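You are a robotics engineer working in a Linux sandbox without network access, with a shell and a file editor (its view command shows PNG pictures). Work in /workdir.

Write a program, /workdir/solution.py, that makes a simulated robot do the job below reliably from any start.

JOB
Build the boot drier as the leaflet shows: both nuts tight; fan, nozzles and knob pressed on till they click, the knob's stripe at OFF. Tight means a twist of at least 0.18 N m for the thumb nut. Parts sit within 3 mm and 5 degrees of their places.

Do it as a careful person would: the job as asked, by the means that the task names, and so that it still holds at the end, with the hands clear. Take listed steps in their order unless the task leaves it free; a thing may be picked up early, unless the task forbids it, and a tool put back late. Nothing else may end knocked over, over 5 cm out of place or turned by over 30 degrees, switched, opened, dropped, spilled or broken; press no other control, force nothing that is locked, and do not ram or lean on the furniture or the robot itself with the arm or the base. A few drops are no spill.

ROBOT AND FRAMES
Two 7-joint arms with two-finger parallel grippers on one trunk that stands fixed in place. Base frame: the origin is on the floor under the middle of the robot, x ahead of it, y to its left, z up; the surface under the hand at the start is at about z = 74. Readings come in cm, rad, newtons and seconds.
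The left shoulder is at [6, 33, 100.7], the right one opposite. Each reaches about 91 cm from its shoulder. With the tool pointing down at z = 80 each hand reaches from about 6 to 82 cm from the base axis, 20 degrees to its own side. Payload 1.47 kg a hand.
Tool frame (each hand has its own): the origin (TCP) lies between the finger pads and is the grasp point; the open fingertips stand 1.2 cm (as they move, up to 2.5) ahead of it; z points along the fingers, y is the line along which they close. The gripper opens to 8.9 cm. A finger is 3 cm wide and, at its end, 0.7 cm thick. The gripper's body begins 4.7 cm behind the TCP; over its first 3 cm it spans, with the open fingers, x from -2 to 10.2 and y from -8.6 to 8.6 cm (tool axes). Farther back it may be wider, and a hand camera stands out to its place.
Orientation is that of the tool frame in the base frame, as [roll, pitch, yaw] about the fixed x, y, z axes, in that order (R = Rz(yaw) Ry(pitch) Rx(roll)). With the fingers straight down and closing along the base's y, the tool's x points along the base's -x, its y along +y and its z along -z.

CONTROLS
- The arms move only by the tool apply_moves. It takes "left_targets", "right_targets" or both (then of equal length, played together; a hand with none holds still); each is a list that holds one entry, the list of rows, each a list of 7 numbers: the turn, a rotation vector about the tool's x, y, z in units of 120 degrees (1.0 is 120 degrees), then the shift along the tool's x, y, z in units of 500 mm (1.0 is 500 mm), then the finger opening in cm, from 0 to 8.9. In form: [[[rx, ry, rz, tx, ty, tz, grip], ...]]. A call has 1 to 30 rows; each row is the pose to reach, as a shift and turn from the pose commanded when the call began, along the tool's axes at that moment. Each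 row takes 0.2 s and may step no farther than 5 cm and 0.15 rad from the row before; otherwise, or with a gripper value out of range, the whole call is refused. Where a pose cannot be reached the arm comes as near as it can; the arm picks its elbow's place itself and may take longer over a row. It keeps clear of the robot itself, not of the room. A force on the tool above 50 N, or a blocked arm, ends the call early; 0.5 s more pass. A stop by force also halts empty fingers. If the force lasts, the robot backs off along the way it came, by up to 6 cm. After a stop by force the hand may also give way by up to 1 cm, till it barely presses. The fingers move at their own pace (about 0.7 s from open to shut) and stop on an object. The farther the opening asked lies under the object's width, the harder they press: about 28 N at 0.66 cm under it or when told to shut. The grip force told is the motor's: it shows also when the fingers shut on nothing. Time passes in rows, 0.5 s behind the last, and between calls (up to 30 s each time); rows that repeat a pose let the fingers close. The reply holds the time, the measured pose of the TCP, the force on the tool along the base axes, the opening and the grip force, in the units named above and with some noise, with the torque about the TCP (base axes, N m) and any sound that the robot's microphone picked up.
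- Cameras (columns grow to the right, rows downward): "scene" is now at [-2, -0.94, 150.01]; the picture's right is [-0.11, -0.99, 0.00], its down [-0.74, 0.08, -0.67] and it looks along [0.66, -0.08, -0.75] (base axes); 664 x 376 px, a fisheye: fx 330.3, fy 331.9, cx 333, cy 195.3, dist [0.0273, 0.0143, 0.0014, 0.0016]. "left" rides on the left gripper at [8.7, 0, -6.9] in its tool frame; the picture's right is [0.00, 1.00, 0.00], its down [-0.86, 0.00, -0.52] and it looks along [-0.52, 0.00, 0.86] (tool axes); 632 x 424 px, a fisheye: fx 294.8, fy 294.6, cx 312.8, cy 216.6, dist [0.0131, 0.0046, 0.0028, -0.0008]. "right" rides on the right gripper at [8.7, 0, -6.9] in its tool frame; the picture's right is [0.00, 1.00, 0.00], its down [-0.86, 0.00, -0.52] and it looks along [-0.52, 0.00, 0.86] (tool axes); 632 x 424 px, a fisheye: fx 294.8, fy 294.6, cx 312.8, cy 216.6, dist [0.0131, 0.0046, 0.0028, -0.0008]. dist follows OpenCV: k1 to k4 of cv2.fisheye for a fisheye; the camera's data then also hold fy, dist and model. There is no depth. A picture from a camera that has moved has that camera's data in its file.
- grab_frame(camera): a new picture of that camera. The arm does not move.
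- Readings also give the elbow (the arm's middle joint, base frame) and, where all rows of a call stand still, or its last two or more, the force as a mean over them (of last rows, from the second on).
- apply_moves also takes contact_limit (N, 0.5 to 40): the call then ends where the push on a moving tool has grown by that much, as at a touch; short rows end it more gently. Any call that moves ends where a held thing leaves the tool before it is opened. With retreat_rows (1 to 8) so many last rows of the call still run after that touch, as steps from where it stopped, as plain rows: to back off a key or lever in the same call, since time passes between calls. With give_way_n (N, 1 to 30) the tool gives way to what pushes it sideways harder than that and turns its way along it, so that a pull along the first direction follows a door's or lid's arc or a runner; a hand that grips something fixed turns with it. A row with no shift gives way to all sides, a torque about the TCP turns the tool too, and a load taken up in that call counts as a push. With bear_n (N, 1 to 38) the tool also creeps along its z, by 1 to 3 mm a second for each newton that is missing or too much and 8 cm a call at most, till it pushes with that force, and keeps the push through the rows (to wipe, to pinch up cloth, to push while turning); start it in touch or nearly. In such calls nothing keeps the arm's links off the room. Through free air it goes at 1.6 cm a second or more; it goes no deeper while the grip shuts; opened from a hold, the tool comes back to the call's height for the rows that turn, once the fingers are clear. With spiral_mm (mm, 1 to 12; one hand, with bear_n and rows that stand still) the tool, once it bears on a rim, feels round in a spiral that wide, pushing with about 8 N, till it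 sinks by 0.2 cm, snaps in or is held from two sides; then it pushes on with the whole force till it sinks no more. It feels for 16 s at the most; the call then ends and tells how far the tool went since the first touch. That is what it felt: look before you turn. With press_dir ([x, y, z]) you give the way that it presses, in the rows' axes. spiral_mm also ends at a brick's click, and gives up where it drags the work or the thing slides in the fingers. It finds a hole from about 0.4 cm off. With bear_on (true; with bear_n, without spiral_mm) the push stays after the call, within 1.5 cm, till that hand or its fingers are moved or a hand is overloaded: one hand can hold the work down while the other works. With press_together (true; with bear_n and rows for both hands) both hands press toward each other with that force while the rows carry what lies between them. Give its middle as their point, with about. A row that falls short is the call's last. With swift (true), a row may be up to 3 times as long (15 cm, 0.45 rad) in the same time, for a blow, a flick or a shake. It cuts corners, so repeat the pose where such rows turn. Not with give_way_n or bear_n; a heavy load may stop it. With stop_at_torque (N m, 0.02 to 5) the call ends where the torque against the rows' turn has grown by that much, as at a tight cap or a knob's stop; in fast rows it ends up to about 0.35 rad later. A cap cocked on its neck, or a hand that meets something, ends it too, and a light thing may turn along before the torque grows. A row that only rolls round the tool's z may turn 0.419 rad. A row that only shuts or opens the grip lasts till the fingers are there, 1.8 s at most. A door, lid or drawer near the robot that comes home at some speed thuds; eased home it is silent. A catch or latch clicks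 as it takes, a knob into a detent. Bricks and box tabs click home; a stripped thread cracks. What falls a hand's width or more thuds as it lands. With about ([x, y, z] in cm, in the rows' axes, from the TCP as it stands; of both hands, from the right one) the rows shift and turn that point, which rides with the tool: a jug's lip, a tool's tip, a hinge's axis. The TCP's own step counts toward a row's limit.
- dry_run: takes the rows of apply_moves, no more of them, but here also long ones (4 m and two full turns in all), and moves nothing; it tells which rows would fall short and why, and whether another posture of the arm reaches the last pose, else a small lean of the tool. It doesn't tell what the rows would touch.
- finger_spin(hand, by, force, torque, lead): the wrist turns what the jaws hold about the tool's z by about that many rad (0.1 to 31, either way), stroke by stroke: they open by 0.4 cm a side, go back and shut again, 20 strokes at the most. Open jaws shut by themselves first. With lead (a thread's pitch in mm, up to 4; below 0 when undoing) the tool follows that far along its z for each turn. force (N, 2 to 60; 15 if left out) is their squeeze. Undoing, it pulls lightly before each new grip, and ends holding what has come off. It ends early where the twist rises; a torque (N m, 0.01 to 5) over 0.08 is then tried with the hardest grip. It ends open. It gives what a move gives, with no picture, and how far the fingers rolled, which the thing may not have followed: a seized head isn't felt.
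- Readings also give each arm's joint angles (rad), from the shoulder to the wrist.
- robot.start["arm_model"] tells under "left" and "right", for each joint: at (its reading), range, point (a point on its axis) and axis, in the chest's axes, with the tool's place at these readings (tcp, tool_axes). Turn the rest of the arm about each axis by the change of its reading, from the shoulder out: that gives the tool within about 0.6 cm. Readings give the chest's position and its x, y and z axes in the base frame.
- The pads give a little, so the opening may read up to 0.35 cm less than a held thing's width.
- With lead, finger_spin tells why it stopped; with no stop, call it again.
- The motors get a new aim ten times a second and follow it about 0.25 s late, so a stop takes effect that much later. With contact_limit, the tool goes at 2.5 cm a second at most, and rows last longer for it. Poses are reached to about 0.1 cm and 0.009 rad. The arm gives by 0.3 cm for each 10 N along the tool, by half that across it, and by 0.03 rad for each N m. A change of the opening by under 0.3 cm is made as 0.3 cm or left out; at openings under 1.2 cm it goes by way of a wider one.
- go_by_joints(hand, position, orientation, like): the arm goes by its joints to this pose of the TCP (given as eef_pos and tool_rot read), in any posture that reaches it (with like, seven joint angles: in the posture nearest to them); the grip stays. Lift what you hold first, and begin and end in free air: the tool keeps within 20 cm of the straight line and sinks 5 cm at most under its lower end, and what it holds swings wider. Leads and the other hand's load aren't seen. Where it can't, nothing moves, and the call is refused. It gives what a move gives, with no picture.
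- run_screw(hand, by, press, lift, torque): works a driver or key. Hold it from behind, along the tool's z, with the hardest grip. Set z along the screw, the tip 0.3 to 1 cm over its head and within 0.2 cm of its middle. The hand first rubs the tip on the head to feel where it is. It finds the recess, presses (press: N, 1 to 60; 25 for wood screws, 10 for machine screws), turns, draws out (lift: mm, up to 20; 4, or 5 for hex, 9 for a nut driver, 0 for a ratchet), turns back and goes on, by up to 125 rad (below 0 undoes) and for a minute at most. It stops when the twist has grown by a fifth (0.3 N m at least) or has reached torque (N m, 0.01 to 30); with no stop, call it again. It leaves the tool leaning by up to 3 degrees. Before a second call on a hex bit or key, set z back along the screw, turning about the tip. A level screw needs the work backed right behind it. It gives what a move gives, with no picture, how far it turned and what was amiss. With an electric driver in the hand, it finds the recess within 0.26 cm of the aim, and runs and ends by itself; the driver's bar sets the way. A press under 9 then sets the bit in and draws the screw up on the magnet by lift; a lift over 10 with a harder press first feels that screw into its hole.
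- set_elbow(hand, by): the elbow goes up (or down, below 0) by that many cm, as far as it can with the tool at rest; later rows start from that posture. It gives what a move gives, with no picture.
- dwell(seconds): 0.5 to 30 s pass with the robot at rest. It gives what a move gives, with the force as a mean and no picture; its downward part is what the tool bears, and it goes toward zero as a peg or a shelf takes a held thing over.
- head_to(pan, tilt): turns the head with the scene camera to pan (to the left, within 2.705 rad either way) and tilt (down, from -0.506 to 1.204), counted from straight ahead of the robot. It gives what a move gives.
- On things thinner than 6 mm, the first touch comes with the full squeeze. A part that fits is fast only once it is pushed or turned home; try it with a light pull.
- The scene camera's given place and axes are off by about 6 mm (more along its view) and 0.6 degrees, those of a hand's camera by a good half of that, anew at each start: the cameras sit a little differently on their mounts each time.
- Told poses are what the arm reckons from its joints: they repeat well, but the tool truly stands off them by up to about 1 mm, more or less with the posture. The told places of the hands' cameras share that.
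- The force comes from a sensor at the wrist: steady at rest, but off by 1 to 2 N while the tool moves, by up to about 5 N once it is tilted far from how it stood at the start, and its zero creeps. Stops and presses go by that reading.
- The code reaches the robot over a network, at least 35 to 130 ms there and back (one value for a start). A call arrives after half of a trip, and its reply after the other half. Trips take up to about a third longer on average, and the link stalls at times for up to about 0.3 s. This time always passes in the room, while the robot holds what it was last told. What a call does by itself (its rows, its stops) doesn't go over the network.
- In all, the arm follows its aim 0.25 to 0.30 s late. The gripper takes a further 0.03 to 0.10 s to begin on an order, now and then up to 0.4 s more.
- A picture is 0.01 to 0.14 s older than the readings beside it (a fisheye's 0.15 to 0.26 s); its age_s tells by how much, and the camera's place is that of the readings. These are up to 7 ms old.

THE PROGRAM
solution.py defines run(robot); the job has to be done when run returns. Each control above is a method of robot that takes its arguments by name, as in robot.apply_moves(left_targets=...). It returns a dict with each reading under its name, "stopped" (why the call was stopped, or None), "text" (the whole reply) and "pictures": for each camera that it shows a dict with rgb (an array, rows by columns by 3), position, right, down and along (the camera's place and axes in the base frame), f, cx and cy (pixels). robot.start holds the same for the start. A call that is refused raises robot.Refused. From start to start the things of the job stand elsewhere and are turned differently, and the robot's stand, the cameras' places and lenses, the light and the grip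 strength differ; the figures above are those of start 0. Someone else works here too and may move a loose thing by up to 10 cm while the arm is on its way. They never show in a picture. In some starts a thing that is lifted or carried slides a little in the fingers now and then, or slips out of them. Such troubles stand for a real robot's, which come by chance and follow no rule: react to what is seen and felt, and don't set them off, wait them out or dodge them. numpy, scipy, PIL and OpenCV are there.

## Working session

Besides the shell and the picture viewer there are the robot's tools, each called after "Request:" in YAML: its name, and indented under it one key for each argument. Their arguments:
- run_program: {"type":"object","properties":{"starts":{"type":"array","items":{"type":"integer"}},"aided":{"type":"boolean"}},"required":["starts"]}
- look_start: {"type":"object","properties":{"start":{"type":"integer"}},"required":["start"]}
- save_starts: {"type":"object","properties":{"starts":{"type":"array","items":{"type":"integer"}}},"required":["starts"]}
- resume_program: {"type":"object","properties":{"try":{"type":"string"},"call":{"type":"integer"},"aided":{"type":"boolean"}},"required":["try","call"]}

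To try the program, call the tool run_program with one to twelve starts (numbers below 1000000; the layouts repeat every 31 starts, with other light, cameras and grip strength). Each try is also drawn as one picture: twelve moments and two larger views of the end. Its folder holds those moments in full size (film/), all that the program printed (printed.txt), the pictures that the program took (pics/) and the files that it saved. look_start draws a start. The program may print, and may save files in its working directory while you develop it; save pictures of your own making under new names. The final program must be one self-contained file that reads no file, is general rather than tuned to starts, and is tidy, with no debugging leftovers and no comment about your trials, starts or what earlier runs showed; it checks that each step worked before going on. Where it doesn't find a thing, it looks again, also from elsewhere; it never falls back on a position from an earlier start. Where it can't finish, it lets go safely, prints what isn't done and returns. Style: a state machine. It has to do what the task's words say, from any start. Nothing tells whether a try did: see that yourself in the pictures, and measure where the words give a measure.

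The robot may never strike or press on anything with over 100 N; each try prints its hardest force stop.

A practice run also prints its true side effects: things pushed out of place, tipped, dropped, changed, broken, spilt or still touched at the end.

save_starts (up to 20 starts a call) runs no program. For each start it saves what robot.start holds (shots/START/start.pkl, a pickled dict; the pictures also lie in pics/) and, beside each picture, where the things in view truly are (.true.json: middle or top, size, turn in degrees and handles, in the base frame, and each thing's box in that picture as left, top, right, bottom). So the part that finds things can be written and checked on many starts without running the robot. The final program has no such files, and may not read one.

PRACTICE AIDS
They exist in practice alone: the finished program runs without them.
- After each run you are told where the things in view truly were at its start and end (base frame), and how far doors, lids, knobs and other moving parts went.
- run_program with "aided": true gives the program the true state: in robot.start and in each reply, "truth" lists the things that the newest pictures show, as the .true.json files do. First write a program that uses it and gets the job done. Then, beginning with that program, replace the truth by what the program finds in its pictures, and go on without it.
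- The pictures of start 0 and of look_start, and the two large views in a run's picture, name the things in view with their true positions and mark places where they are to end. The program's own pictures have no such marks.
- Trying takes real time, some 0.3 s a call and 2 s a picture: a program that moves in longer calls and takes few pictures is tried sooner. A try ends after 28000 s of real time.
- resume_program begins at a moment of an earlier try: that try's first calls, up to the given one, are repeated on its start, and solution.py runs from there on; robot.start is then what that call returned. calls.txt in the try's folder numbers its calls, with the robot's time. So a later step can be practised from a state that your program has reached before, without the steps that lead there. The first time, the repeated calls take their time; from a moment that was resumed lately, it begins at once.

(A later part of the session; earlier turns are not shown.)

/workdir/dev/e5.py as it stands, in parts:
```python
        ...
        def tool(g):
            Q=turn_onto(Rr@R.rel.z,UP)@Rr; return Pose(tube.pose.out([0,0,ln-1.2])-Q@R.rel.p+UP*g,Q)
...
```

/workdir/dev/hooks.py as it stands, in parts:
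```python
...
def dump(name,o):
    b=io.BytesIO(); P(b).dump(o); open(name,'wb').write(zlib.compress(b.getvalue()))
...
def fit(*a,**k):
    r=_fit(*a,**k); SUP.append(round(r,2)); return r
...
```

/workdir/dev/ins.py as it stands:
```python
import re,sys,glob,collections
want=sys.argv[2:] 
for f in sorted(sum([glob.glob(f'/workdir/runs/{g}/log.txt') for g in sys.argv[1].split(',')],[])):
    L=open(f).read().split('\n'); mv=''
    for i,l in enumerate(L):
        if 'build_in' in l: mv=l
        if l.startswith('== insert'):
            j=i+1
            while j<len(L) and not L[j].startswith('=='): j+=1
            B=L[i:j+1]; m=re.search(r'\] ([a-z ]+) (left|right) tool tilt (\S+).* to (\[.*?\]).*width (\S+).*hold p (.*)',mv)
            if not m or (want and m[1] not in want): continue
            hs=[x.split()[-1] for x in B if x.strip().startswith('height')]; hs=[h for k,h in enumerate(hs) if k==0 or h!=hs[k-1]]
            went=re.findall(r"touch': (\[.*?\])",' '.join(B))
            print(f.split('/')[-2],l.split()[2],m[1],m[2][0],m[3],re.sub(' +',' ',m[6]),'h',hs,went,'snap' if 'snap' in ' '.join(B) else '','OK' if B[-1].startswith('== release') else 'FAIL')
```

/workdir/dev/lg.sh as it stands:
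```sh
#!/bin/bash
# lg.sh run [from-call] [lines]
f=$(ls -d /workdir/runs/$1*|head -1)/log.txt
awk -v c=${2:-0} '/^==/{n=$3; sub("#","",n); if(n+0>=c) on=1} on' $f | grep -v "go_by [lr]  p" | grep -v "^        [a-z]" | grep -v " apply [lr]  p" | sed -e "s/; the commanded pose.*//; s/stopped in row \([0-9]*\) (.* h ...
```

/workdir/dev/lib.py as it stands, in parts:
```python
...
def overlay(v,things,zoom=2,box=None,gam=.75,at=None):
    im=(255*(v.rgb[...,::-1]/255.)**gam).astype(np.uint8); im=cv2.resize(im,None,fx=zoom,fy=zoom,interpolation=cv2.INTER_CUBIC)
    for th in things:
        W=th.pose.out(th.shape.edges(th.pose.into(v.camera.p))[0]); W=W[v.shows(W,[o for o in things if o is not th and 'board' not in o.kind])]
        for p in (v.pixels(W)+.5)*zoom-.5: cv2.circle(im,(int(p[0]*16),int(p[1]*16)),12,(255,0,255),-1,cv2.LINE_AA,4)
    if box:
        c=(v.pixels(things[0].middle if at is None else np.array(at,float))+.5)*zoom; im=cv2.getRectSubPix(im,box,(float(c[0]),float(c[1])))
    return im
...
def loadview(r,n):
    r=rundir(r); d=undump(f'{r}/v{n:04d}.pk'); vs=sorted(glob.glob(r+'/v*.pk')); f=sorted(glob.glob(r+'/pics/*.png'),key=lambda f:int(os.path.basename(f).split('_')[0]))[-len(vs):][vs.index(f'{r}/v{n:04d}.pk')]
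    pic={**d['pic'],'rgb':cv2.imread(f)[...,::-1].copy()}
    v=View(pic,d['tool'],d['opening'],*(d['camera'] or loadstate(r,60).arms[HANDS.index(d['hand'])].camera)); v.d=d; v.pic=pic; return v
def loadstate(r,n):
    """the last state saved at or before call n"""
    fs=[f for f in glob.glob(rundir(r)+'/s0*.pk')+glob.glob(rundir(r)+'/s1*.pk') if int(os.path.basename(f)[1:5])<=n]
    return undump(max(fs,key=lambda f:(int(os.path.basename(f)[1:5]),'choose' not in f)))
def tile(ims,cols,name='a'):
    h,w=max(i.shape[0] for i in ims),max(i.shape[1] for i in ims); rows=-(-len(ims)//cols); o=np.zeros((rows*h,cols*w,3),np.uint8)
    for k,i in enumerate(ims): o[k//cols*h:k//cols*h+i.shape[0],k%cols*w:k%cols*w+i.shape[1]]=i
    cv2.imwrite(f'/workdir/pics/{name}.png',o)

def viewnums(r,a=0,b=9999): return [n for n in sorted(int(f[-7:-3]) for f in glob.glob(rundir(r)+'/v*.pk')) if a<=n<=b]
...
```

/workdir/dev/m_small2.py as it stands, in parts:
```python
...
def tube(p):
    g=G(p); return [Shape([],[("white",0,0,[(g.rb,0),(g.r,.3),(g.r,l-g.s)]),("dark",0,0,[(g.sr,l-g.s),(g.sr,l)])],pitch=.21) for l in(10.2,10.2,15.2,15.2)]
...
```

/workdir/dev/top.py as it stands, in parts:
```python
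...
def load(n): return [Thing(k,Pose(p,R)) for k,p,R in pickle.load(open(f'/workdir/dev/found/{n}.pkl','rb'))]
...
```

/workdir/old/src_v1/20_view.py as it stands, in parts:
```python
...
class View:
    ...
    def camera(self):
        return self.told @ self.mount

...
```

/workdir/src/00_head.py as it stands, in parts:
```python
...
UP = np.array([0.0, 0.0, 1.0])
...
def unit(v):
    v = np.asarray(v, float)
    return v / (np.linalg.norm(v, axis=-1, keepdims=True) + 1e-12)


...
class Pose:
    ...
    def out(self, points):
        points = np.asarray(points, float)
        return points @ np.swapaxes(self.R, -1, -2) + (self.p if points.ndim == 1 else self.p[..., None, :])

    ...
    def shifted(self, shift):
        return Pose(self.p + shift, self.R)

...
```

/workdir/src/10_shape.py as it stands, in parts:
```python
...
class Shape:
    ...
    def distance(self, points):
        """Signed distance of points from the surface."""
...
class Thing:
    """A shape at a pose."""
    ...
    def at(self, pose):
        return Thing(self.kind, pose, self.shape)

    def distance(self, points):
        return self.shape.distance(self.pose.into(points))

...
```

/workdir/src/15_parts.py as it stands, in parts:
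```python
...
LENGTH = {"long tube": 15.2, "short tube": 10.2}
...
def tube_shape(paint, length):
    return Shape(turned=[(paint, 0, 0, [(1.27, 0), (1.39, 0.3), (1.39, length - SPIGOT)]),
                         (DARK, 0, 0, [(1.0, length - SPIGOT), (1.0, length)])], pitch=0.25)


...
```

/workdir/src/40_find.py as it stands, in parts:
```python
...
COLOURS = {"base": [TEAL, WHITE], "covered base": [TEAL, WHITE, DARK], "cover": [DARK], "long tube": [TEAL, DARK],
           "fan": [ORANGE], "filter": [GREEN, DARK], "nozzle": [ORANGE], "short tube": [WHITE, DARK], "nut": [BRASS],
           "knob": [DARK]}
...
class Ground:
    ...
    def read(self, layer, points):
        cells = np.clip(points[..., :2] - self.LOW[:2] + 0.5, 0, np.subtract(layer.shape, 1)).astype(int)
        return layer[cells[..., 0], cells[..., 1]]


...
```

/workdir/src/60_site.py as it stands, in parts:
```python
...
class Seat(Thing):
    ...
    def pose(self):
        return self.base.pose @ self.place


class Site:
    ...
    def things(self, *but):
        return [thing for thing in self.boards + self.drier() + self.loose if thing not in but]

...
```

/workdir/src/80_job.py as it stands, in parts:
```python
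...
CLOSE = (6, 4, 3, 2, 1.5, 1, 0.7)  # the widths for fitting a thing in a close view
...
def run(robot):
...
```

View /workdir/pics/a.png

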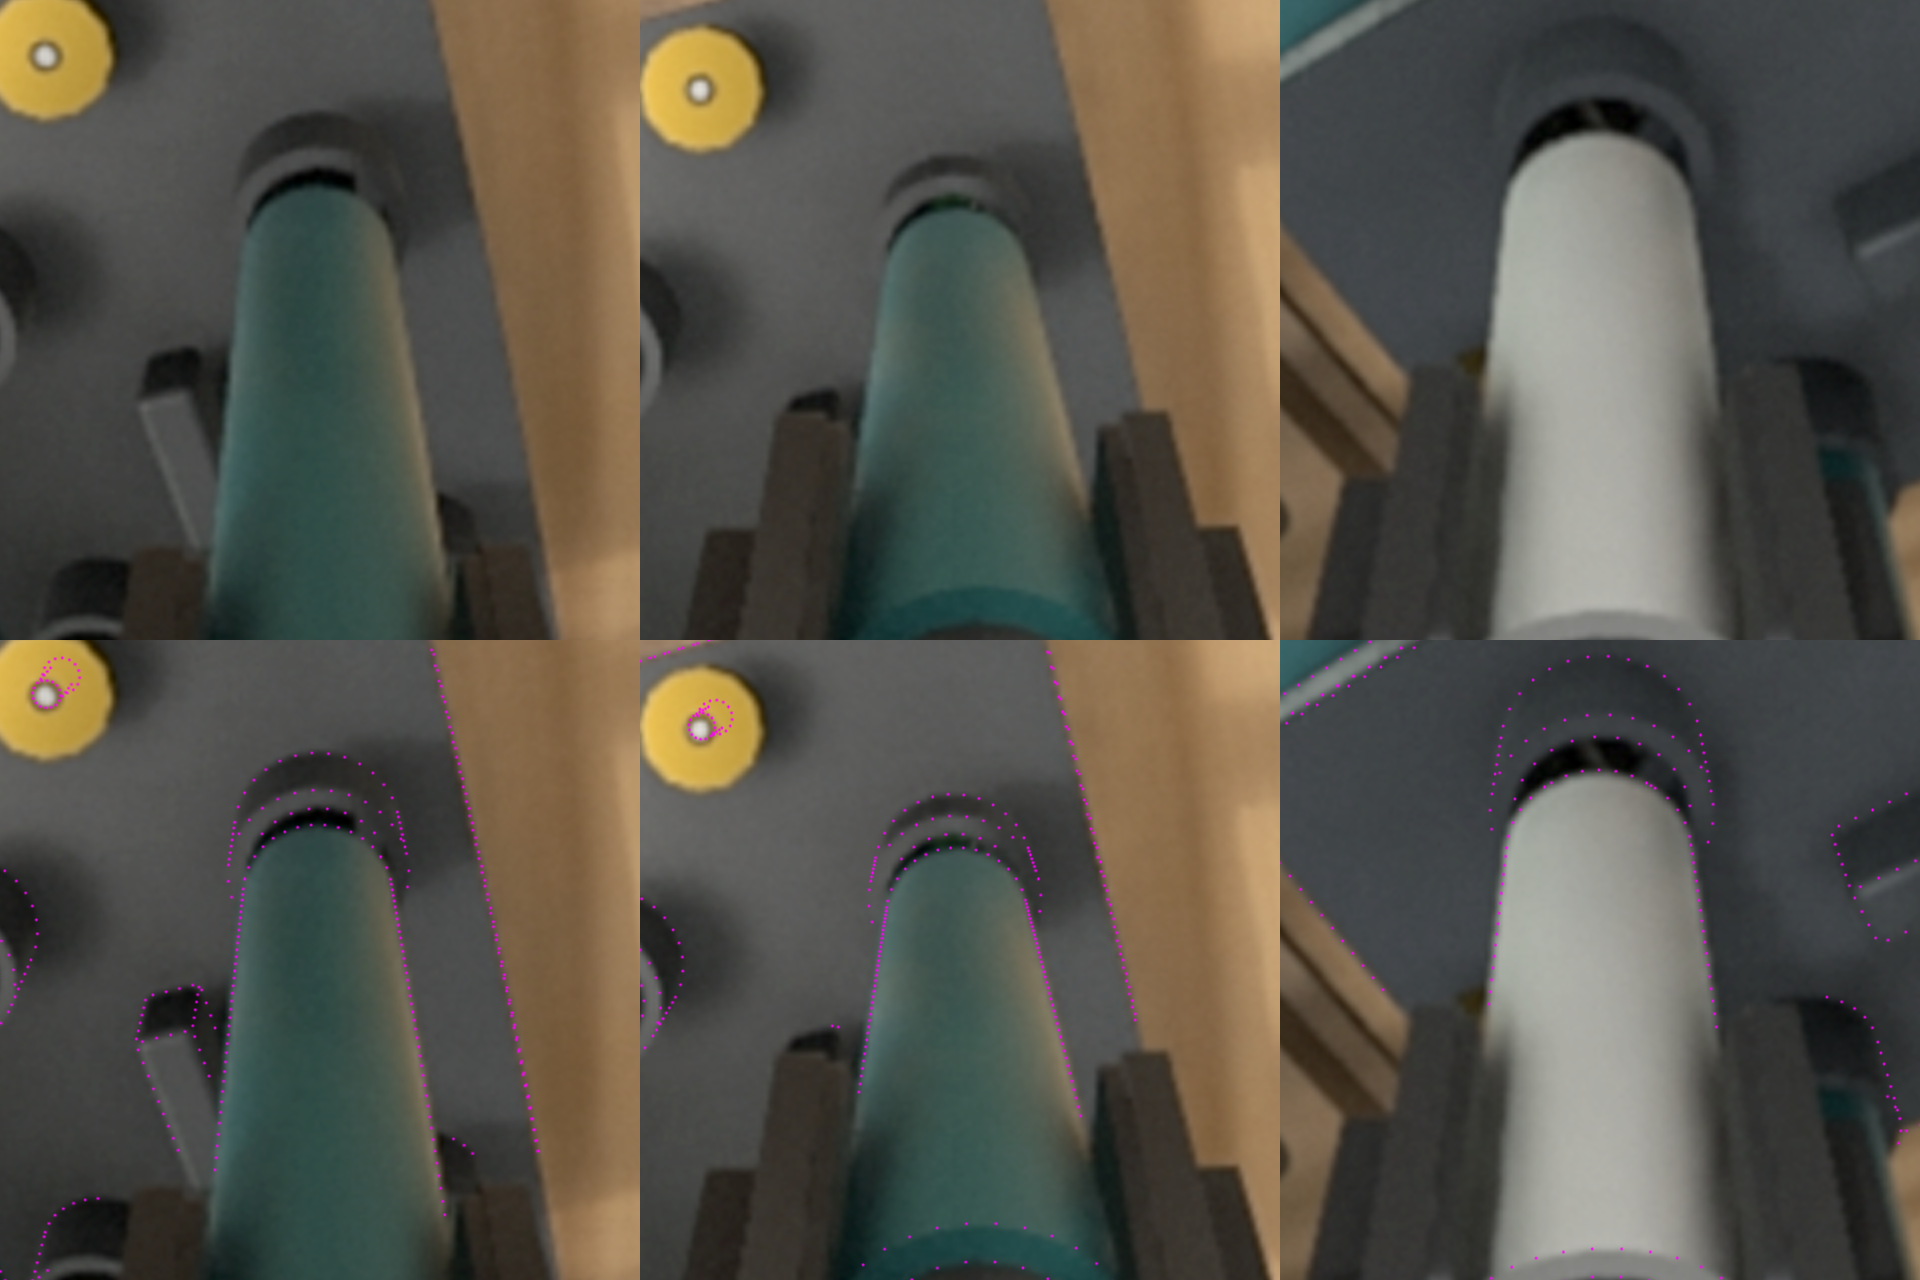

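```bash
cd /workdir && dev/lg.sh 019_start15 348 40 | cut -c1-190 | grep -v "^ height" | grep -v "confirm\|refit_seat"; python3 dev/ins.py '016_*,017_*,018_*,019_*' nozzle | awk '{ $2=""; print}' | cut -c5-150 | grep -v "h \['\(0\.[89]\|1\.0\).'\] .* snap OK" 
```

```text
== verify #348 991s
 seen_height [0.5s] 0.17 sup [0.58, 0.58, 0.43, 0.43, 0.42, 0.38] long tube [57.97 16.7 87.64] tilt 0.1 yaw -0.5 | err [ 0.07 0.3 -0.06] T 0 yaw -64.0
 build_in [1.4s] long tube right tool tilt 30/30 from [ 79.03 -13.36 74.9 ] to [67.96 16.62 80.04] SEAT width 2.78 open 4.0 holdcost 0.0 hold p [ 0.49 0. 13.05]
== pick #349 991s
 #352 997s apply r {cl8} p[ 75.87 -14.11 92.71] F[ 0.4 0.1 -0.7] w3.99 
 #354 1000s apply r {cl6} p[ 78.58 -13.47 87.97] F[ 0.4 0.1 -0.8] w3.99 
 #356 1004s apply r {cl15} p[ 78.57 -13.5 90.95] F[ 0.4 0.2 -1.3] w2.67 
== carry #356 1004s
 refit_load [1.1s] sup 0.41 best 0.55 shift [ 0.15 -0.05 0.1 ] turn [0.19 0.18 0.11] long tube [68.19 16.59 92.58] tilt 0.4 yaw -135.6 | err [0.09 0.19 0.98] T 0 yaw -61.0
 #360 1011s apply r {cl6} p[67.57 16.11 96.44] F[ 0.2 -0.9 -0.4] w2.67 
 refit_load [0.8s] sup 0.5 best 0.57 shift [ 0.04 -0.01 0.03] turn [0.11 0.33 0.06] long tube [68.05 16.62 90.97] tilt 0.3 yaw -135.6 | err [0.05 0.22 0.97] T 0 yaw -61.0
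 #362 1013s apply r {cl6} p[67.47 16.13 95.82] F[ 0.6 -0.4 -1.4] w2.67 
== insert #362 1013s
 #363 1017s apply r {cl4} p[67.53 16.1 94.17] F[ 0.4 0. -0.4] w2.67 TOUCH16
 #364 1034s apply r {'bear_n': 10, 'spiral_mm': 3.5} p[67.46 16.18 94.14] F[ 2.2 -0.3 6.6] w2.73 {'went': [-0.06, 0.06, -0.03]} 
 #366 1038s apply r {cl15} p[67.28 16.12 97.35] F[ 0.3 0.2 -1.3] w2.73 
 #367 1039s apply r {cl15} p[67.53 16.11 98.09] F[ 0.3 0.2 -1.4] w2.73 
== carry #367 1039s
 refit_load [0.9s] sup 0.49 best 0.53 shift [0.01 0.01 0.01] turn [-0.02 0.46 -0.01] long tube [68. 16.61 92.65] tilt 0.5 yaw -135.4 | err [0.1 0.21 0.95] T 0 yaw -61.0
 #370 1043s apply r {cl6} p[67.53 16.14 96.4 ] F[ 0.3 0.2 -1.4] w2.73 
 refit_load [1.0s] sup 0.49 best 0.58 shift [ 0. -0. 0.02] turn [0.02 0.12 0.01] long tube [68.01 16.6 90.91] tilt 0.3 yaw -135.4 | err [0.01 0.2 0.91] T 1 yaw -61.0
 #372 1045s apply r {cl6} p[67.54 16.15 95.91] F[ 0.3 0.3 -1.4] w2.73 
== insert #372 1045s
 #373 1049s apply r {cl4} p[67.54 16.16 94.15] F[ 0.3 0.2 -0.3] w2.73 TOUCH16
start12  nozzle l 30/60 [1.88 0. 3.89] h ['1.37', '1.38', '-0.32'] ['[-0.17, 0.12, -0.01]'] OK
start17  nozzle r 30/60 [1.88 0. 3.89] h ['1.29', '-0.17'] ['[0.11, 0.14, -0.01]'] OK
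start2  nozzle r 30/60 [1.88 0. 3.89] h ['1.33', '1.30'] ['[-0.11, 0.15, -0.02]'] snap OK
start9  nozzle r 30/60 [1.88 0. 3.89] h ['1.40', '-0.19'] ['[-0.1, 0.07, -0.02]'] OK
start19  nozzle r 0/0 [-0. 0. 4.02] h ['1.13'] ['[0.06, 0.14, -0.83]'] snap OK
start19  nozzle r 15/75 [1.67 0. 3.25] h ['1.11'] ['[0.04, -0.05, -0.89]'] snap OK
start11  nozzle r 0/0 [-0. 0. 4.02] h ['1.29', '1.32'] ['[-0.02, -0.15, 0.0]'] FAIL
start11  nozzle r 0/0 [-0. 0. 4.02] h ['1.34', '1.33'] ['[-0.09, -0.05, -0.01]'] FAIL
start11  nozzle r 0/0 [-0. 0. 4.02] h ['1.31', '1.32'] ['[0.03, -0.09, -0.01]'] FAIL
start11  nozzle r 15/75 [1.67 0. 3.25] h ['1.33', '1.31'] ['[-0.07, 0.15, 0.0]'] FAIL
start11  nozzle r 15/75 [1.67 0. 3.25] h ['0.85', '0.13', '-0.16'] ['[0.0, -0.03, -0.77]'] snap OK
start13  nozzle r 0/0 [-0. 0. 4.02] h ['1.59', '1.57'] ['[-0.13, 0.14, -0.01]'] FAIL
start13  nozzle r 0/0 [-0. 0. 4.02] h ['1.60', '1.58'] ['[-0.03, 0.1, -0.02]'] FAIL
start13  nozzle r 0/0 [-0. 0. 4.02] h ['1.58', '1.59'] ['[-0.09, 0.07, -0.01]'] FAIL
start13  nozzle r 0/0 [-0. 0. 4.02] h ['1.33'] ['[0.09, 0.02, -0.79]'] snap OK
start14  nozzle l 15/90 [-2.02 0. 1.9 ] h ['1.14'] ['[0.02, 0.05, -0.9]'] snap OK
start15  nozzle r 15/15 [0.32 0. 3.98] h ['1.28', '1.29'] ['[-0.06, -0.09, -0.01]'] FAIL
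start15  nozzle r 15/15 [0.32 0. 3.98] h ['1.23'] ['[-0.03, 0.04, -0.01]'] FAIL
start15  nozzle r 15/75 [1.67 0. 3.25] h ['1.13'] ['[0.06, -0.07, -0.91]'] snap OK
start16  nozzle r 0/90 [-1.72 0. 2.8 ] h ['1.30', '1.29'] ['[-0.1, 0.05, -0.01]'] FAIL
start16  nozzle r 0/90 [-1.72 0. 2.8 ] h ['1.33', '1.30'] ['[-0.09, 0.07, -0.01]'] FAIL
start16  nozzle r 0/90 [-1.72 0. 2.8 ] h ['1.35', '1.34'] ['[-0.09, 0.12, -0.01]'] FAIL
start28  nozzle r 0/0 [-0. 0. 4.02] h ['1.22', '1.21'] ['[-0.13, 0.15, -0.01]'] FAIL
start28  nozzle r 0/0 [-0. 0. 4.02] h ['1.17', '1.19'] ['[0.08, 0.22, -0.01]'] FAIL
start28  nozzle r 0/0 [-0. 0. 4.02] h ['1.20', '1.21'] ['[-0.13, 0.15, -0.01]'] FAIL
start6  nozzle r 15/75 [1.67 0. 3.25] h ['1.36'] ['[-0.12, -0.13, -0.01]'] FAIL
start6  nozzle r 15/75 [1.67 0. 3.25] h ['1.38', '1.36'] ['[-0.14, 0.08, 0.0]'] FAIL
start6  nozzle r 15/75 [1.67 0. 3.25] h ['1.39'] ['[-0.13, 0.08, 0.0]'] FAIL
start8  nozzle r 15/75 [1.67 0. 3.25] h ['1.11'] ['[0.03, -0.12, -0.89]'] snap OK
```

```bash
cd /workdir && cat > /tmp/a.py <<'E'
exec(open('/workdir/dev/lib.py').read())
import subprocess
L=subprocess.run("python3 dev/ins.py '019_*' nozzle",shell=True,capture_output=True,text=True).stdout.strip().split('\n')
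ims=[];seen=set()
for l in L:
    r,n=l.split()[0],int(l.split()[1][1:])
    job=loadstate(r,n); v=loadview(r,viewnums(r,0,n)[-1]); held=job.arm.load.at(v.tool@job.arm.load.pose)
    T=v.d['truth']; tn=min([t for t in T if t['name']=='air nozzle'],key=lambda t:np.linalg.norm(t['centre']-held.middle))
    tt=min([t for t in T if 'air tube' in t['name']]or[tn],key=lambda t:np.linalg.norm((t['centre']-job.goal.p)[:2]))
    e1=(held.middle-tn['centre']); e2=(job.goal.p-tt['centre'])*(1-UP); d=(e2-e1)*(1-UP)
    x=unit(v.tool.R[:,0]*(1-UP)+v.tool.R[:,2]*(1-UP)*0) if abs(v.tool.R[2,0])<.7 else -unit(v.tool.z*(1-UP)); y=v.tool.R[:,1]
    bad=float(l.split("['")[1][:4])>1.16
    if bad or '-v' in sys.argv: print(r,n,l.split()[4],l.split("h ")[1][:8],'noz err x %.2f y %.2f z %.2f tube err x %.2f y %.2f  miss x %.2f y %.2f'%(e1@x,e1@y,e1[2],e2@x,e2@y,d@x,d@y),tt['name'][:5],tt['tilt'],l.split()[-1])
    if bad and r not in seen and '13' not in r:
        seen.add(r); tube=min([s for s in job.site.seats if s.kind in LENGTH],key=lambda s:s.distance(job.goal.p)); tube=tube.at(tube.pose.shifted((job.goal.p-tube.pose.p)*(1-UP)))
        ims+=[overlay(v,[held,tube],3,(600,600),at=held.pose.p)]
tile(ims,3)
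E
python3 /tmp/a.py
```

```text
019_start11 347 0/0 ['1.29', noz err x 0.13 y -0.00 z 0.10 tube err x 0.32 y -0.12  miss x 0.19 y -0.12 short 0 FAIL
019_start11 357 0/0 ['1.34', noz err x 0.13 y -0.01 z 0.03 tube err x 0.30 y 0.09  miss x 0.17 y 0.09 short 0 FAIL
019_start11 367 0/0 ['1.31', noz err x 0.04 y 0.02 z 0.02 tube err x 0.26 y 0.13  miss x 0.22 y 0.11 short 0 FAIL
019_start11 453 15/75 ['1.33', noz err x -0.04 y 0.06 z 0.05 tube err x 0.01 y -0.08  miss x 0.05 y -0.14 short 0 FAIL
019_start13 486 0/0 ['1.59', noz err x 0.10 y -0.01 z 0.04 tube err x -0.28 y -0.01  miss x -0.38 y -0.01 short 1 FAIL
019_start13 496 0/0 ['1.60', noz err x 0.03 y 0.02 z 0.05 tube err x -0.49 y 0.10  miss x -0.52 y 0.08 short 1 FAIL
019_start13 506 0/0 ['1.58', noz err x 0.13 y 0.07 z 0.05 tube err x -0.73 y 0.30  miss x -0.86 y 0.23 short 1 FAIL
019_start13 567 0/0 ['1.33'] noz err x 0.12 y -0.08 z 0.05 tube err x -0.18 y -0.03  miss x -0.30 y 0.05 short 1 OK
019_start15 539 15/15 ['1.28', noz err x 0.02 y -0.10 z 0.07 tube err x 0.21 y -0.15  miss x 0.19 y -0.06 short 0 FAIL
019_start15 549 15/15 ['1.23'] noz err x 0.03 y -0.15 z 0.05 tube err x 0.17 y -0.10  miss x 0.13 y 0.06 short 0 FAIL
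019_start16 472 0/90 ['1.30', noz err x -0.10 y -0.05 z 0.06 tube err x 0.13 y -0.02  miss x 0.23 y 0.04 short 0 FAIL
019_start16 482 0/90 ['1.33', noz err x -0.14 y -0.02 z 0.09 tube err x 0.23 y 0.00  miss x 0.37 y 0.02 short 0 FAIL
019_start16 492 0/90 ['1.35', noz err x -0.18 y 0.03 z 0.07 tube err x 0.24 y -0.01  miss x 0.42 y -0.04 short 0 FAIL
019_start28 472 0/0 ['1.22', noz err x 0.01 y -0.12 z -0.06 tube err x -0.38 y -0.12  miss x -0.39 y 0.01 long  0 FAIL
019_start28 482 0/0 ['1.17', noz err x -0.01 y -0.06 z -0.06 tube err x -0.36 y -0.05  miss x -0.36 y 0.01 long  0 FAIL
019_start28 492 0/0 ['1.20', noz err x -0.01 y -0.05 z -0.06 tube err x -0.41 y 0.03  miss x -0.40 y 0.08 long  0 FAIL
019_start6 463 15/75 ['1.36'] noz err x -0.01 y 0.02 z 0.08 tube err x -0.43 y -0.18  miss x -0.42 y -0.20 long  0 FAIL
019_start6 473 15/75 ['1.38', noz err x 0.03 y -0.03 z 0.09 tube err x -0.55 y -0.25  miss x -0.58 y -0.22 long  0 FAIL
019_start6 483 15/75 ['1.39'] noz err x 0.07 y 0.04 z 0.08 tube err x -0.56 y -0.35  miss x -0.63 y -0.39 long  0 FAIL
```

View /workdir/pics/a.png

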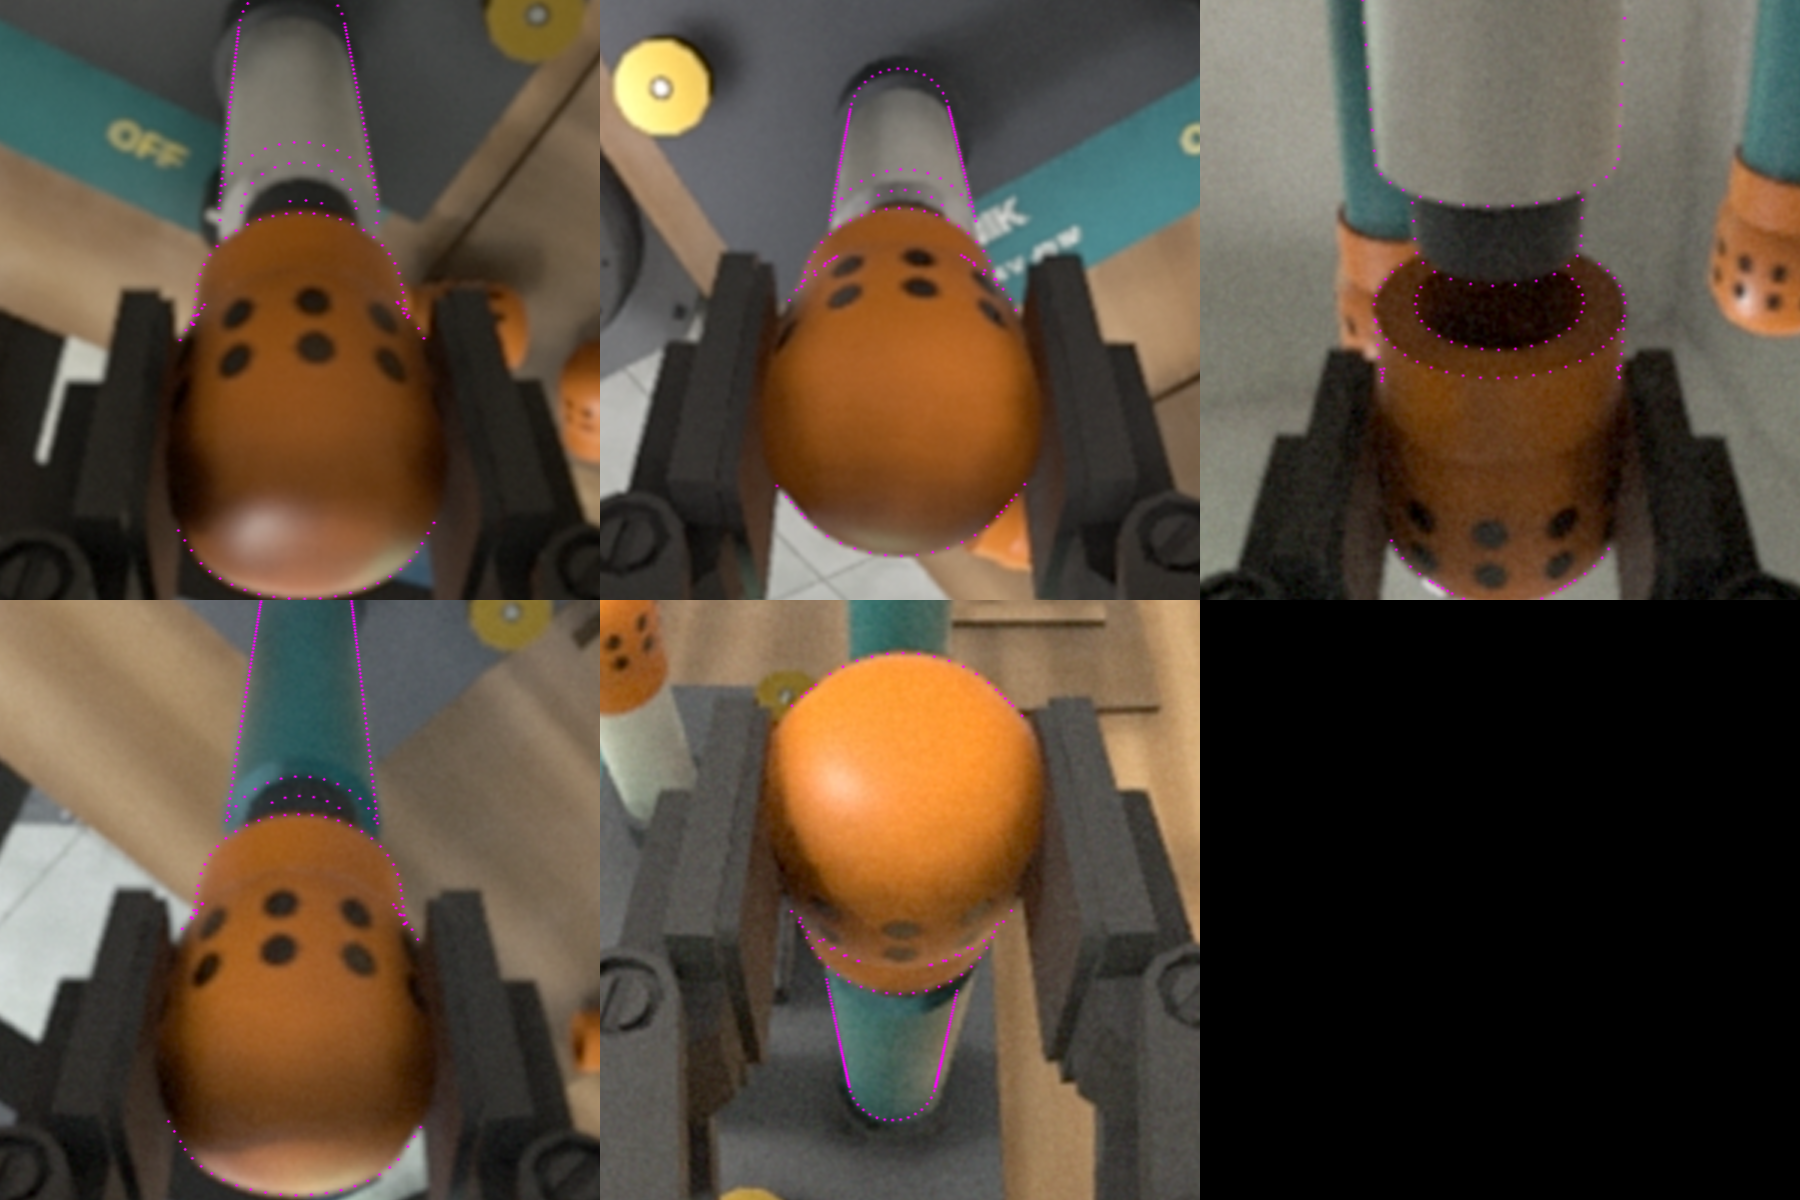

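```bash
cd /workdir && cat src/10_shape.py
```

```text
# What a surface or a pixel can look like. GLOW is orange or brass so bright that they can't be told apart.
PAINTS = WOOD, PALE, ORANGE, BRASS, GLOW, TEAL, GREEN, WHITE, GREY, DARK, NONE = range(11)


def spread(length, pitch):
    """Evenly spaced shares of a length, about a pitch apart, as a column."""
    n = max(1, round(length / pitch))
    return (np.arange(n)[:, None] + 0.5) / n


class Shape:
    """A solid of boxes and turned bodies, with points on its skin and the edges that a camera can see on it.

    A box is (paint, x, y, half x, half y, bottom, top), a turned body (paint, x, y, [(radius, z), ...]),
    and a ring (x, y, radius, z, facing) is the rim of a hole in a face that looks up (1) or down (-1).
    A vague body is a turned one that takes up room but has no edges of its own, such as a wreath of blades.
    """

    def __init__(self, boxes=(), turned=(), rings=(), vague=(), pitch=0.3):
        self.boxes = np.array([(x, y, (a + b) / 2, hx, hy, (b - a) / 2)
                               for _, x, y, hx, hy, a, b in boxes]).reshape(-1, 6)
        cones = np.array([(x, y, r, a, s, b, paint) for paint, x, y, line in [*turned, *vague]
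                          for (r, a), (s, b) in zip(line, line[1:]) if b > a]).reshape(-1, 7)
        x, y, r, a, s, b = cones.T[:6]
        self.cones = cones[:len(cones) - len(vague)]
        self.rods = np.stack([x, y, (a + b) / 2, np.minimum(r, s), np.maximum(r, s), (b - a) / 2], 1)
        self.pitch, self.runs, self.patches, self.pieces = pitch, [], [], []
        for (paint, *_), box in zip(boxes, self.boxes):
            self.add_box(paint, box[:3], box[3:])
            self.pieces.append((paint, np.concatenate([run[0] for run in self.runs[-12:]])))
        for body in [*turned, *vague]:
            paint, x, y, line = body
            self.add_turned(paint, x, y, np.array([(0, line[0][1]), *line, (0, line[-1][1])], float))
            self.pieces.append((paint, np.concatenate([run[0] for run in self.runs[-len(line):]])))
            if body in vague:
                del self.runs[-len(line):]
        for x, y, r, z, facing in rings:
            self.add_circle(NONE, x, y, r, z, (0, facing), (0, facing))
        self.points, self.along, self.face_a, self.face_b, self.paint = map(np.concatenate, zip(*self.runs))
        self.sharp = ((self.face_a * self.face_b).sum(1) < 0.6) | (self.paint == NONE)
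        self.middle = (self.points.min(0) + self.points.max(0)) / 2
        self.radius = np.linalg.norm(self.points - self.middle, axis=1).max()
        self.skin = np.concatenate(self.patches + [self.points[::2]])

    def probes(self):
        """Points about the middle: on the skin, with weights above 0, and just clear of it, with weights below 0."""
        inner = CHANCE.choice(self.skin, 100)
        outer = CHANCE.choice(self.skin, 2000) + 1.2 * unit(CHANCE.normal(size=(2000, 3)))
        outer = outer[self.distance(outer) > 0.9][:100]
        return np.vstack([inner, outer]) - self.middle, np.r_[np.full(100, 0.01), np.full(len(outer), -0.5 / len(outer))]

    def add_run(self, paint, *columns):
        n = len(columns[0])
        self.runs.append([np.broadcast_to(c, (n, 3)) for c in columns] + [np.full(n, paint)])

    def add_box(self, paint, middle, half):
        for k, side in itertools.product(range(3), (-1, 1)):
            along, a, b = np.roll(np.eye(3), -k, axis=0) * [[1], [side], [1]]
            for c in (b, -b):
                shares = 2 * spread(2 * half[k], self.pitch) - 1
                self.add_run(paint, middle + (a + c + shares * along) * half, along, a, c)
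            s, t = (2 * spread(2 * half @ e, 4 * self.pitch) - 1 for e in (along, b))
            self.patches.append((middle + (a + s[:, None] * along + t * b) * half).reshape(-1, 3))

    def add_turned(self, paint, x, y, line):
        normals = unit(np.diff(line, axis=0))[:, ::-1] * [1, -1]
        for (r, z), below, above in zip(line[1:-1], normals, normals[1:]):
            self.add_circle(paint, x, y, r, z, below, above)
        for a, b in zip(line, line[1:]):
            for r, z in a + (b - a) * spread(np.linalg.norm(b - a), 4 * self.pitch):
                t = circle(max(3, round(1.6 * r / self.pitch)))
                self.patches.append((x, y, z) + r * np.stack([np.cos(t), np.sin(t), 0 * t], 1))

    def add_circle(self, paint, x, y, r, z, below, above):
        t = circle(max(16, round(2 * np.pi * r / self.pitch)))
        out = np.stack([np.cos(t), np.sin(t), 0 * t], 1)
        self.add_run(paint, (x, y, z) + r * out, np.cross(UP, out),
                     below[0] * out + below[1] * UP, above[0] * out + above[1] * UP)

    def distance(self, points):
        """Signed distance of points from the surface."""
        x, y, z = np.moveaxis(points, -1, 0)
        best = np.full(x.shape, np.inf)
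        for cx, cy, cz, hx, hy, hz in self.boxes:
            a, b, c = np.abs(x - cx) - hx, np.abs(y - cy) - hy, np.abs(z - cz) - hz
            beyond = np.sqrt(np.maximum(a, 0) ** 2 + np.maximum(b, 0) ** 2 + np.maximum(c, 0) ** 2)
            best = np.minimum(best, beyond + np.minimum(np.maximum(np.maximum(a, b), c), 0))
        for cx, cy, cz, _, r, hz in self.rods:
            a, c = np.sqrt((x - cx) ** 2 + (y - cy) ** 2) - r, np.abs(z - cz) - hz
            beyond = np.sqrt(np.maximum(a, 0) ** 2 + np.maximum(c, 0) ** 2)
            best = np.minimum(best, beyond + np.minimum(np.maximum(a, c), 0))
        return best

    def hides(self, points, eye, grow=0.0):
        """Which points this solid, grown by so much, hides from the eye."""
        d = (eye - points + 1e-9)[:, None]
        o = points[:, None] - self.boxes[:, :3]
        mid, half = -o / d, np.maximum(self.boxes[:, 3:] + grow, 0) / np.abs(d)
        hidden = (np.maximum((mid - half).max(-1), 0) < np.minimum((mid + half).min(-1), 1)).any(1)
        o = points[:, None] - self.rods[:, :3]
        dd = (d[..., :2] ** 2).sum(-1)
        mid = -(o[..., :2] * d[..., :2]).sum(-1) / dd
        half = mid ** 2 - ((o[..., :2] ** 2).sum(-1) - np.maximum(self.rods[:, 3] + grow, 0) ** 2) / dd
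        half = np.sqrt(np.maximum(half, 0))
        z_mid, z_half = -o[..., 2] / d[..., 2], (self.rods[:, 5] + grow / 3) / np.abs(d[..., 2])
        enter, leave = np.maximum(mid - half, z_mid - z_half), np.minimum(mid + half, z_mid + z_half)
        return hidden | (np.maximum(enter, 0) < np.minimum(leave, 1)).any(1)

    def edges(self, eye):
        """Points on the visible edges, their directions, the way out of the outline (none on creases), their paints."""
        sight = unit(eye - self.points)
        a, b = (self.face_a * sight).sum(1), (self.face_b * sight).sum(1)
        outline = (a > 0) != (b > 0)
        keep = outline | ((a > 0.08) & (b > 0.08) & self.sharp)
        outward = (self.face_a + self.face_b) * outline[:, None]
        found = [(self.points[keep], self.along[keep], outward[keep], self.paint[keep])]
        for x, y, r, low, s, high, paint in self.cones:
            e = eye - (x, y, low)
            cosine = (r + (s - r) / (high - low) * e[2]) / (np.hypot(e[0], e[1]) + 1e-9)
            shares = spread(np.hypot(high - low, s - r), self.pitch)
            for side in (-1, 1) if abs(cosine) < 0.97 else ():
                t = np.arctan2(e[1], e[0]) + side * np.arccos(cosine)
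                out, each = np.array([np.cos(t), np.sin(t), 0]), np.ones_like(shares)
                run, normal = (s - r) * out + (high - low) * UP, (high - low) * out - (s - r) * UP
                found.append(((x, y, low) + r * out + shares * run, each * unit(run), each * unit(normal),
                              np.full(len(shares), int(paint))))
        points, along, outward, paint = map(np.concatenate, zip(*found))
        seen = ~self.hides(points, eye, -0.06)
        return points[seen], along[seen], outward[seen], paint[seen]


class Thing:
    """A shape at a pose."""

    def __init__(self, kind, pose, shape=None):
        self.kind, self.pose, self.shape = kind, pose, shape or SHAPES[kind]

    @property
    def middle(self):
        return self.pose.out(self.shape.middle)

    @property
    def skin(self):
        return self.pose.out(self.shape.skin)

    def at(self, pose):
        return Thing(self.kind, pose, self.shape)

    def distance(self, points):
        return self.shape.distance(self.pose.into(points))

    def hides(self, points, eye, grow=0.0):
        sight = eye - points
        share = np.clip(((self.middle - points) * sight).sum(1) / (sight ** 2).sum(1), 0, 1)
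        near = np.linalg.norm(points + share[:, None] * sight - self.middle, axis=1) < self.shape.radius + 1
        if near.any():
            near[near] = self.shape.hides(self.pose.into(points[near]), self.pose.into(eye), grow)
        return near


# ---------------------------------------------------------------- the gripper

WIDE = 8.9


def tip_ahead(opening):
    """How far the fingertips stand ahead of the TCP; they swing forward as they close."""
    return np.sqrt(5.5 ** 2 - (opening / 2 - 0.89) ** 2) - 3.0


@functools.lru_cache(maxsize=None)
def gripper_shape(opening):
    """Fingers, links and body, without the camera and the wrist."""
    tip, side = tip_ahead(opening), opening / 2
    boxes = [(NONE, 0, 0, 2.5, 5.1, -9, -4.7), (NONE, 0, 0, 3.7, 5.0, -15.5, -9), (NONE, -4.6, 0, 1.3, 1.8, -11.9, -8)]
    for s in (-1, 1):
        boxes += [(NONE, 0, s * (side + 0.38), 1.5, 0.38, tip - 1.3, tip),
                  (NONE, 0, s * (side + 0.55), 1.5, 0.55, tip - 4.2, tip - 1.3),
                  (NONE, 0, s * (side + 0.8), 1.45, 0.8, tip - 7.5, tip - 4.2),
                  (NONE, 0, s * (side + 1.9), 0.75, 0.8, tip - 7.5, tip - 4.3),
                  (NONE, 0, s * (side + 3.4), 0.75, 0.9, tip - 8.6, tip - 5.7)]
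    return Shape(boxes, pitch=0.4)


class FingerOutline:
    """The outline that the wide open fingers show to their own camera."""

    LINES = [((-1.4, 0, -0.155), (1.3, 0, -0.132)), ((-1.5, 0.054, -0.2), (-1.5, 0.047, -3.3)),
             ((1.3, 0.27, 0.106), (1.3, 0.62, 0.106)), ((1.3, 0.913, -0.15), (1.3, 0.915, -1.4)),
             ((1.3, 1.012, -1.9), (1.3, 1.021, -3.6))]

    def __init__(self, opening, eye):
        self.middle, points, along = eye, [], []
        for (a, b), side in itertools.product(np.array(self.LINES), ([1, 1, 1], [1, -1, 1])):
            shares = spread(np.linalg.norm(b - a), 0.1)
            points.append((a + (b - a) * shares + (0, opening / 2, tip_ahead(opening))) * side)
            along.append(np.ones_like(shares) * unit(b - a) * side)
        self.points, self.along = np.concatenate(points), np.concatenate(along)

    def edges(self, eye):
        return self.points, self.along, 0 * self.along, np.full(len(self.points), NONE)
```

```bash
cd /workdir && cat > /tmp/prep.py <<'E'
exec(open('/workdir/dev/lib.py').read())
import subprocess
L=subprocess.run("python3 dev/ins.py '016_*,018_*,019_*' nozzle",shell=True,capture_output=True,text=True).stdout.strip().split('\n')
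C=[]
for l in L:
    r,n=l.split()[0],int(l.split()[1][1:])
    if r=='019_start13' and n>430: continue
    try: job=loadstate(r,n)
    except Exception as e: print(r,e); continue
    C.append((r,n,viewnums(r,0,n)[-1],l))
pickle.dump(C,open('/tmp/noz.pk','wb')); print(len(C))
E
python3 /tmp/prep.py; cat > /tmp/a.py <<'E'
exec(open('/workdir/dev/lib.py').read())
def spig(kind,which):
    L=LENGTH[kind]; paint=COLOURS[kind][0]
    s=tube_shape(paint,L); keep=np.ones(len(s.points),bool); r=np.hypot(*s.points[:,:2].T); z=s.points[:,2]
    if 'f' in which: keep&=z>1
    if 't' in which: keep&=z<L-.1
    if 's' in which: keep&=~((r>1.2)&(z>3))
    for a in 'points along face_a face_b paint sharp'.split(): setattr(s,a,getattr(s,a)[keep])
    return s
SH={(k,w):spig(k,w) for k in LENGTH for w in ('','f','fs','fts')}
res=collections.defaultdict(list); info=[]
for r,n,vn,l in pickle.load(open('/tmp/noz.pk','rb')):
    job=loadstate(r,n); v=loadview(r,vn); held=job.arm.load.at(v.tool@job.arm.load.pose); site=job.site
    T=v.d['truth']; tn=min([t for t in T if t['name']=='air nozzle'],key=lambda t:np.linalg.norm(t['centre']-held.middle))
    tube=min([s for s in site.seats if s.kind in LENGTH],key=lambda s:s.distance(job.goal.p))
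    tt=min([t for t in T if 'air tube' in t['name']]or[tn],key=lambda t:np.linalg.norm((t['centre']-tube.pose.p)[:2]))
    if np.linalg.norm((tt['centre']-tube.pose.p)[:2])>1 or tt is tn: continue
    e1=(held.middle-tn['centre'])
    y=unit(v.tool.R[:,1]*(1-UP)); x=np.cross(y,UP); x*=np.sign(x@(v.camera.p-held.middle))
    def note(name,p): d=(p-tt['centre']-e1); res[name].append((d@x,d@y))
    top=tube.pose.out((0,0,LENGTH[tube.kind]-1)); note('base',top); info.append((r,n,l.split()[4],tube.kind,e1@x))
    others=[held]+site.things(tube,job.arm.part)
    for w in ('','f','fs','fts'):
        for nm,sl,wd in (('wide',.15,CLOSE[1:]),('mid',.08,CLOSE[2:]),('nar',.08,CLOSE[3:]),('tight',.03,CLOSE[2:])):
            s=Thing(tube.kind,tube.pose,SH[tube.kind,w]); fit([v],s,[sl,sl,.01,.002,.002,.001],others,wd); note(w+nm,s.pose.out((0,0,LENGTH[tube.kind]-1)))
print(len(info))
for k,a in res.items():
    a=np.array(a); d=np.hypot(*a.T); print(f'{k:10s} mean {a.mean(0)} sd {a.std(0)} >.15: {(d>.15).sum()} >.22: {(d>.22).sum()} max {d.max():.2f}')
pickle.dump((info,dict(res)),open('/tmp/res.pk','wb'))
E
time python3 /tmp/a.py
```

```text
95
95
base       mean [ 0.01 -0.04] sd [0.15 0.11] >.15: 40 >.22: 19 max 0.53
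wide       mean [ 0.   -0.03] sd [0.13 0.07] >.15: 15 >.22: 11 max 0.54
mid        mean [ 0.01 -0.03] sd [0.14 0.07] >.15: 20 >.22: 11 max 0.55
nar        mean [ 0.01 -0.03] sd [0.14 0.07] >.15: 20 >.22: 11 max 0.55
tight      mean [ 0.01 -0.03] sd [0.15 0.1 ] >.15: 29 >.22: 15 max 0.54
fwide      mean [ 0.   -0.03] sd [0.13 0.07] >.15: 15 >.22: 11 max 0.54
fmid       mean [ 0.01 -0.03] sd [0.14 0.07] >.15: 20 >.22: 11 max 0.55
fnar       mean [ 0.01 -0.03] sd [0.14 0.07] >.15: 20 >.22: 11 max 0.55
ftight     mean [ 0.01 -0.03] sd [0.15 0.1 ] >.15: 29 >.22: 15 max 0.54
fswide     mean [ 0.05 -0.03] sd [0.14 0.07] >.15: 31 >.22: 11 max 0.54
fsmid      mean [ 0.03 -0.03] sd [0.14 0.07] >.15: 28 >.22: 12 max 0.54
fsnar      mean [ 0.03 -0.03] sd [0.14 0.07] >.15: 28 >.22: 12 max 0.54
fstight    mean [ 0.01 -0.03] sd [0.15 0.1 ] >.15: 32 >.22: 15 max 0.54
ftswide    mean [ 0.05 -0.03] sd [0.14 0.07] >.15: 31 >.22: 10 max 0.54
ftsmid     mean [ 0.03 -0.03] sd [0.14 0.07] >.15: 27 >.22: 11 max 0.54
ftsnar     mean [ 0.03 -0.03] sd [0.14 0.07] >.15: 27 >.22: 11 max 0.54
ftstight   mean [ 0.01 -0.03] sd [0.15 0.1 ] >.15: 32 >.22: 15 max 0.54
real	0m28.775s
user	0m27.874s
sys	0m0.824s
```

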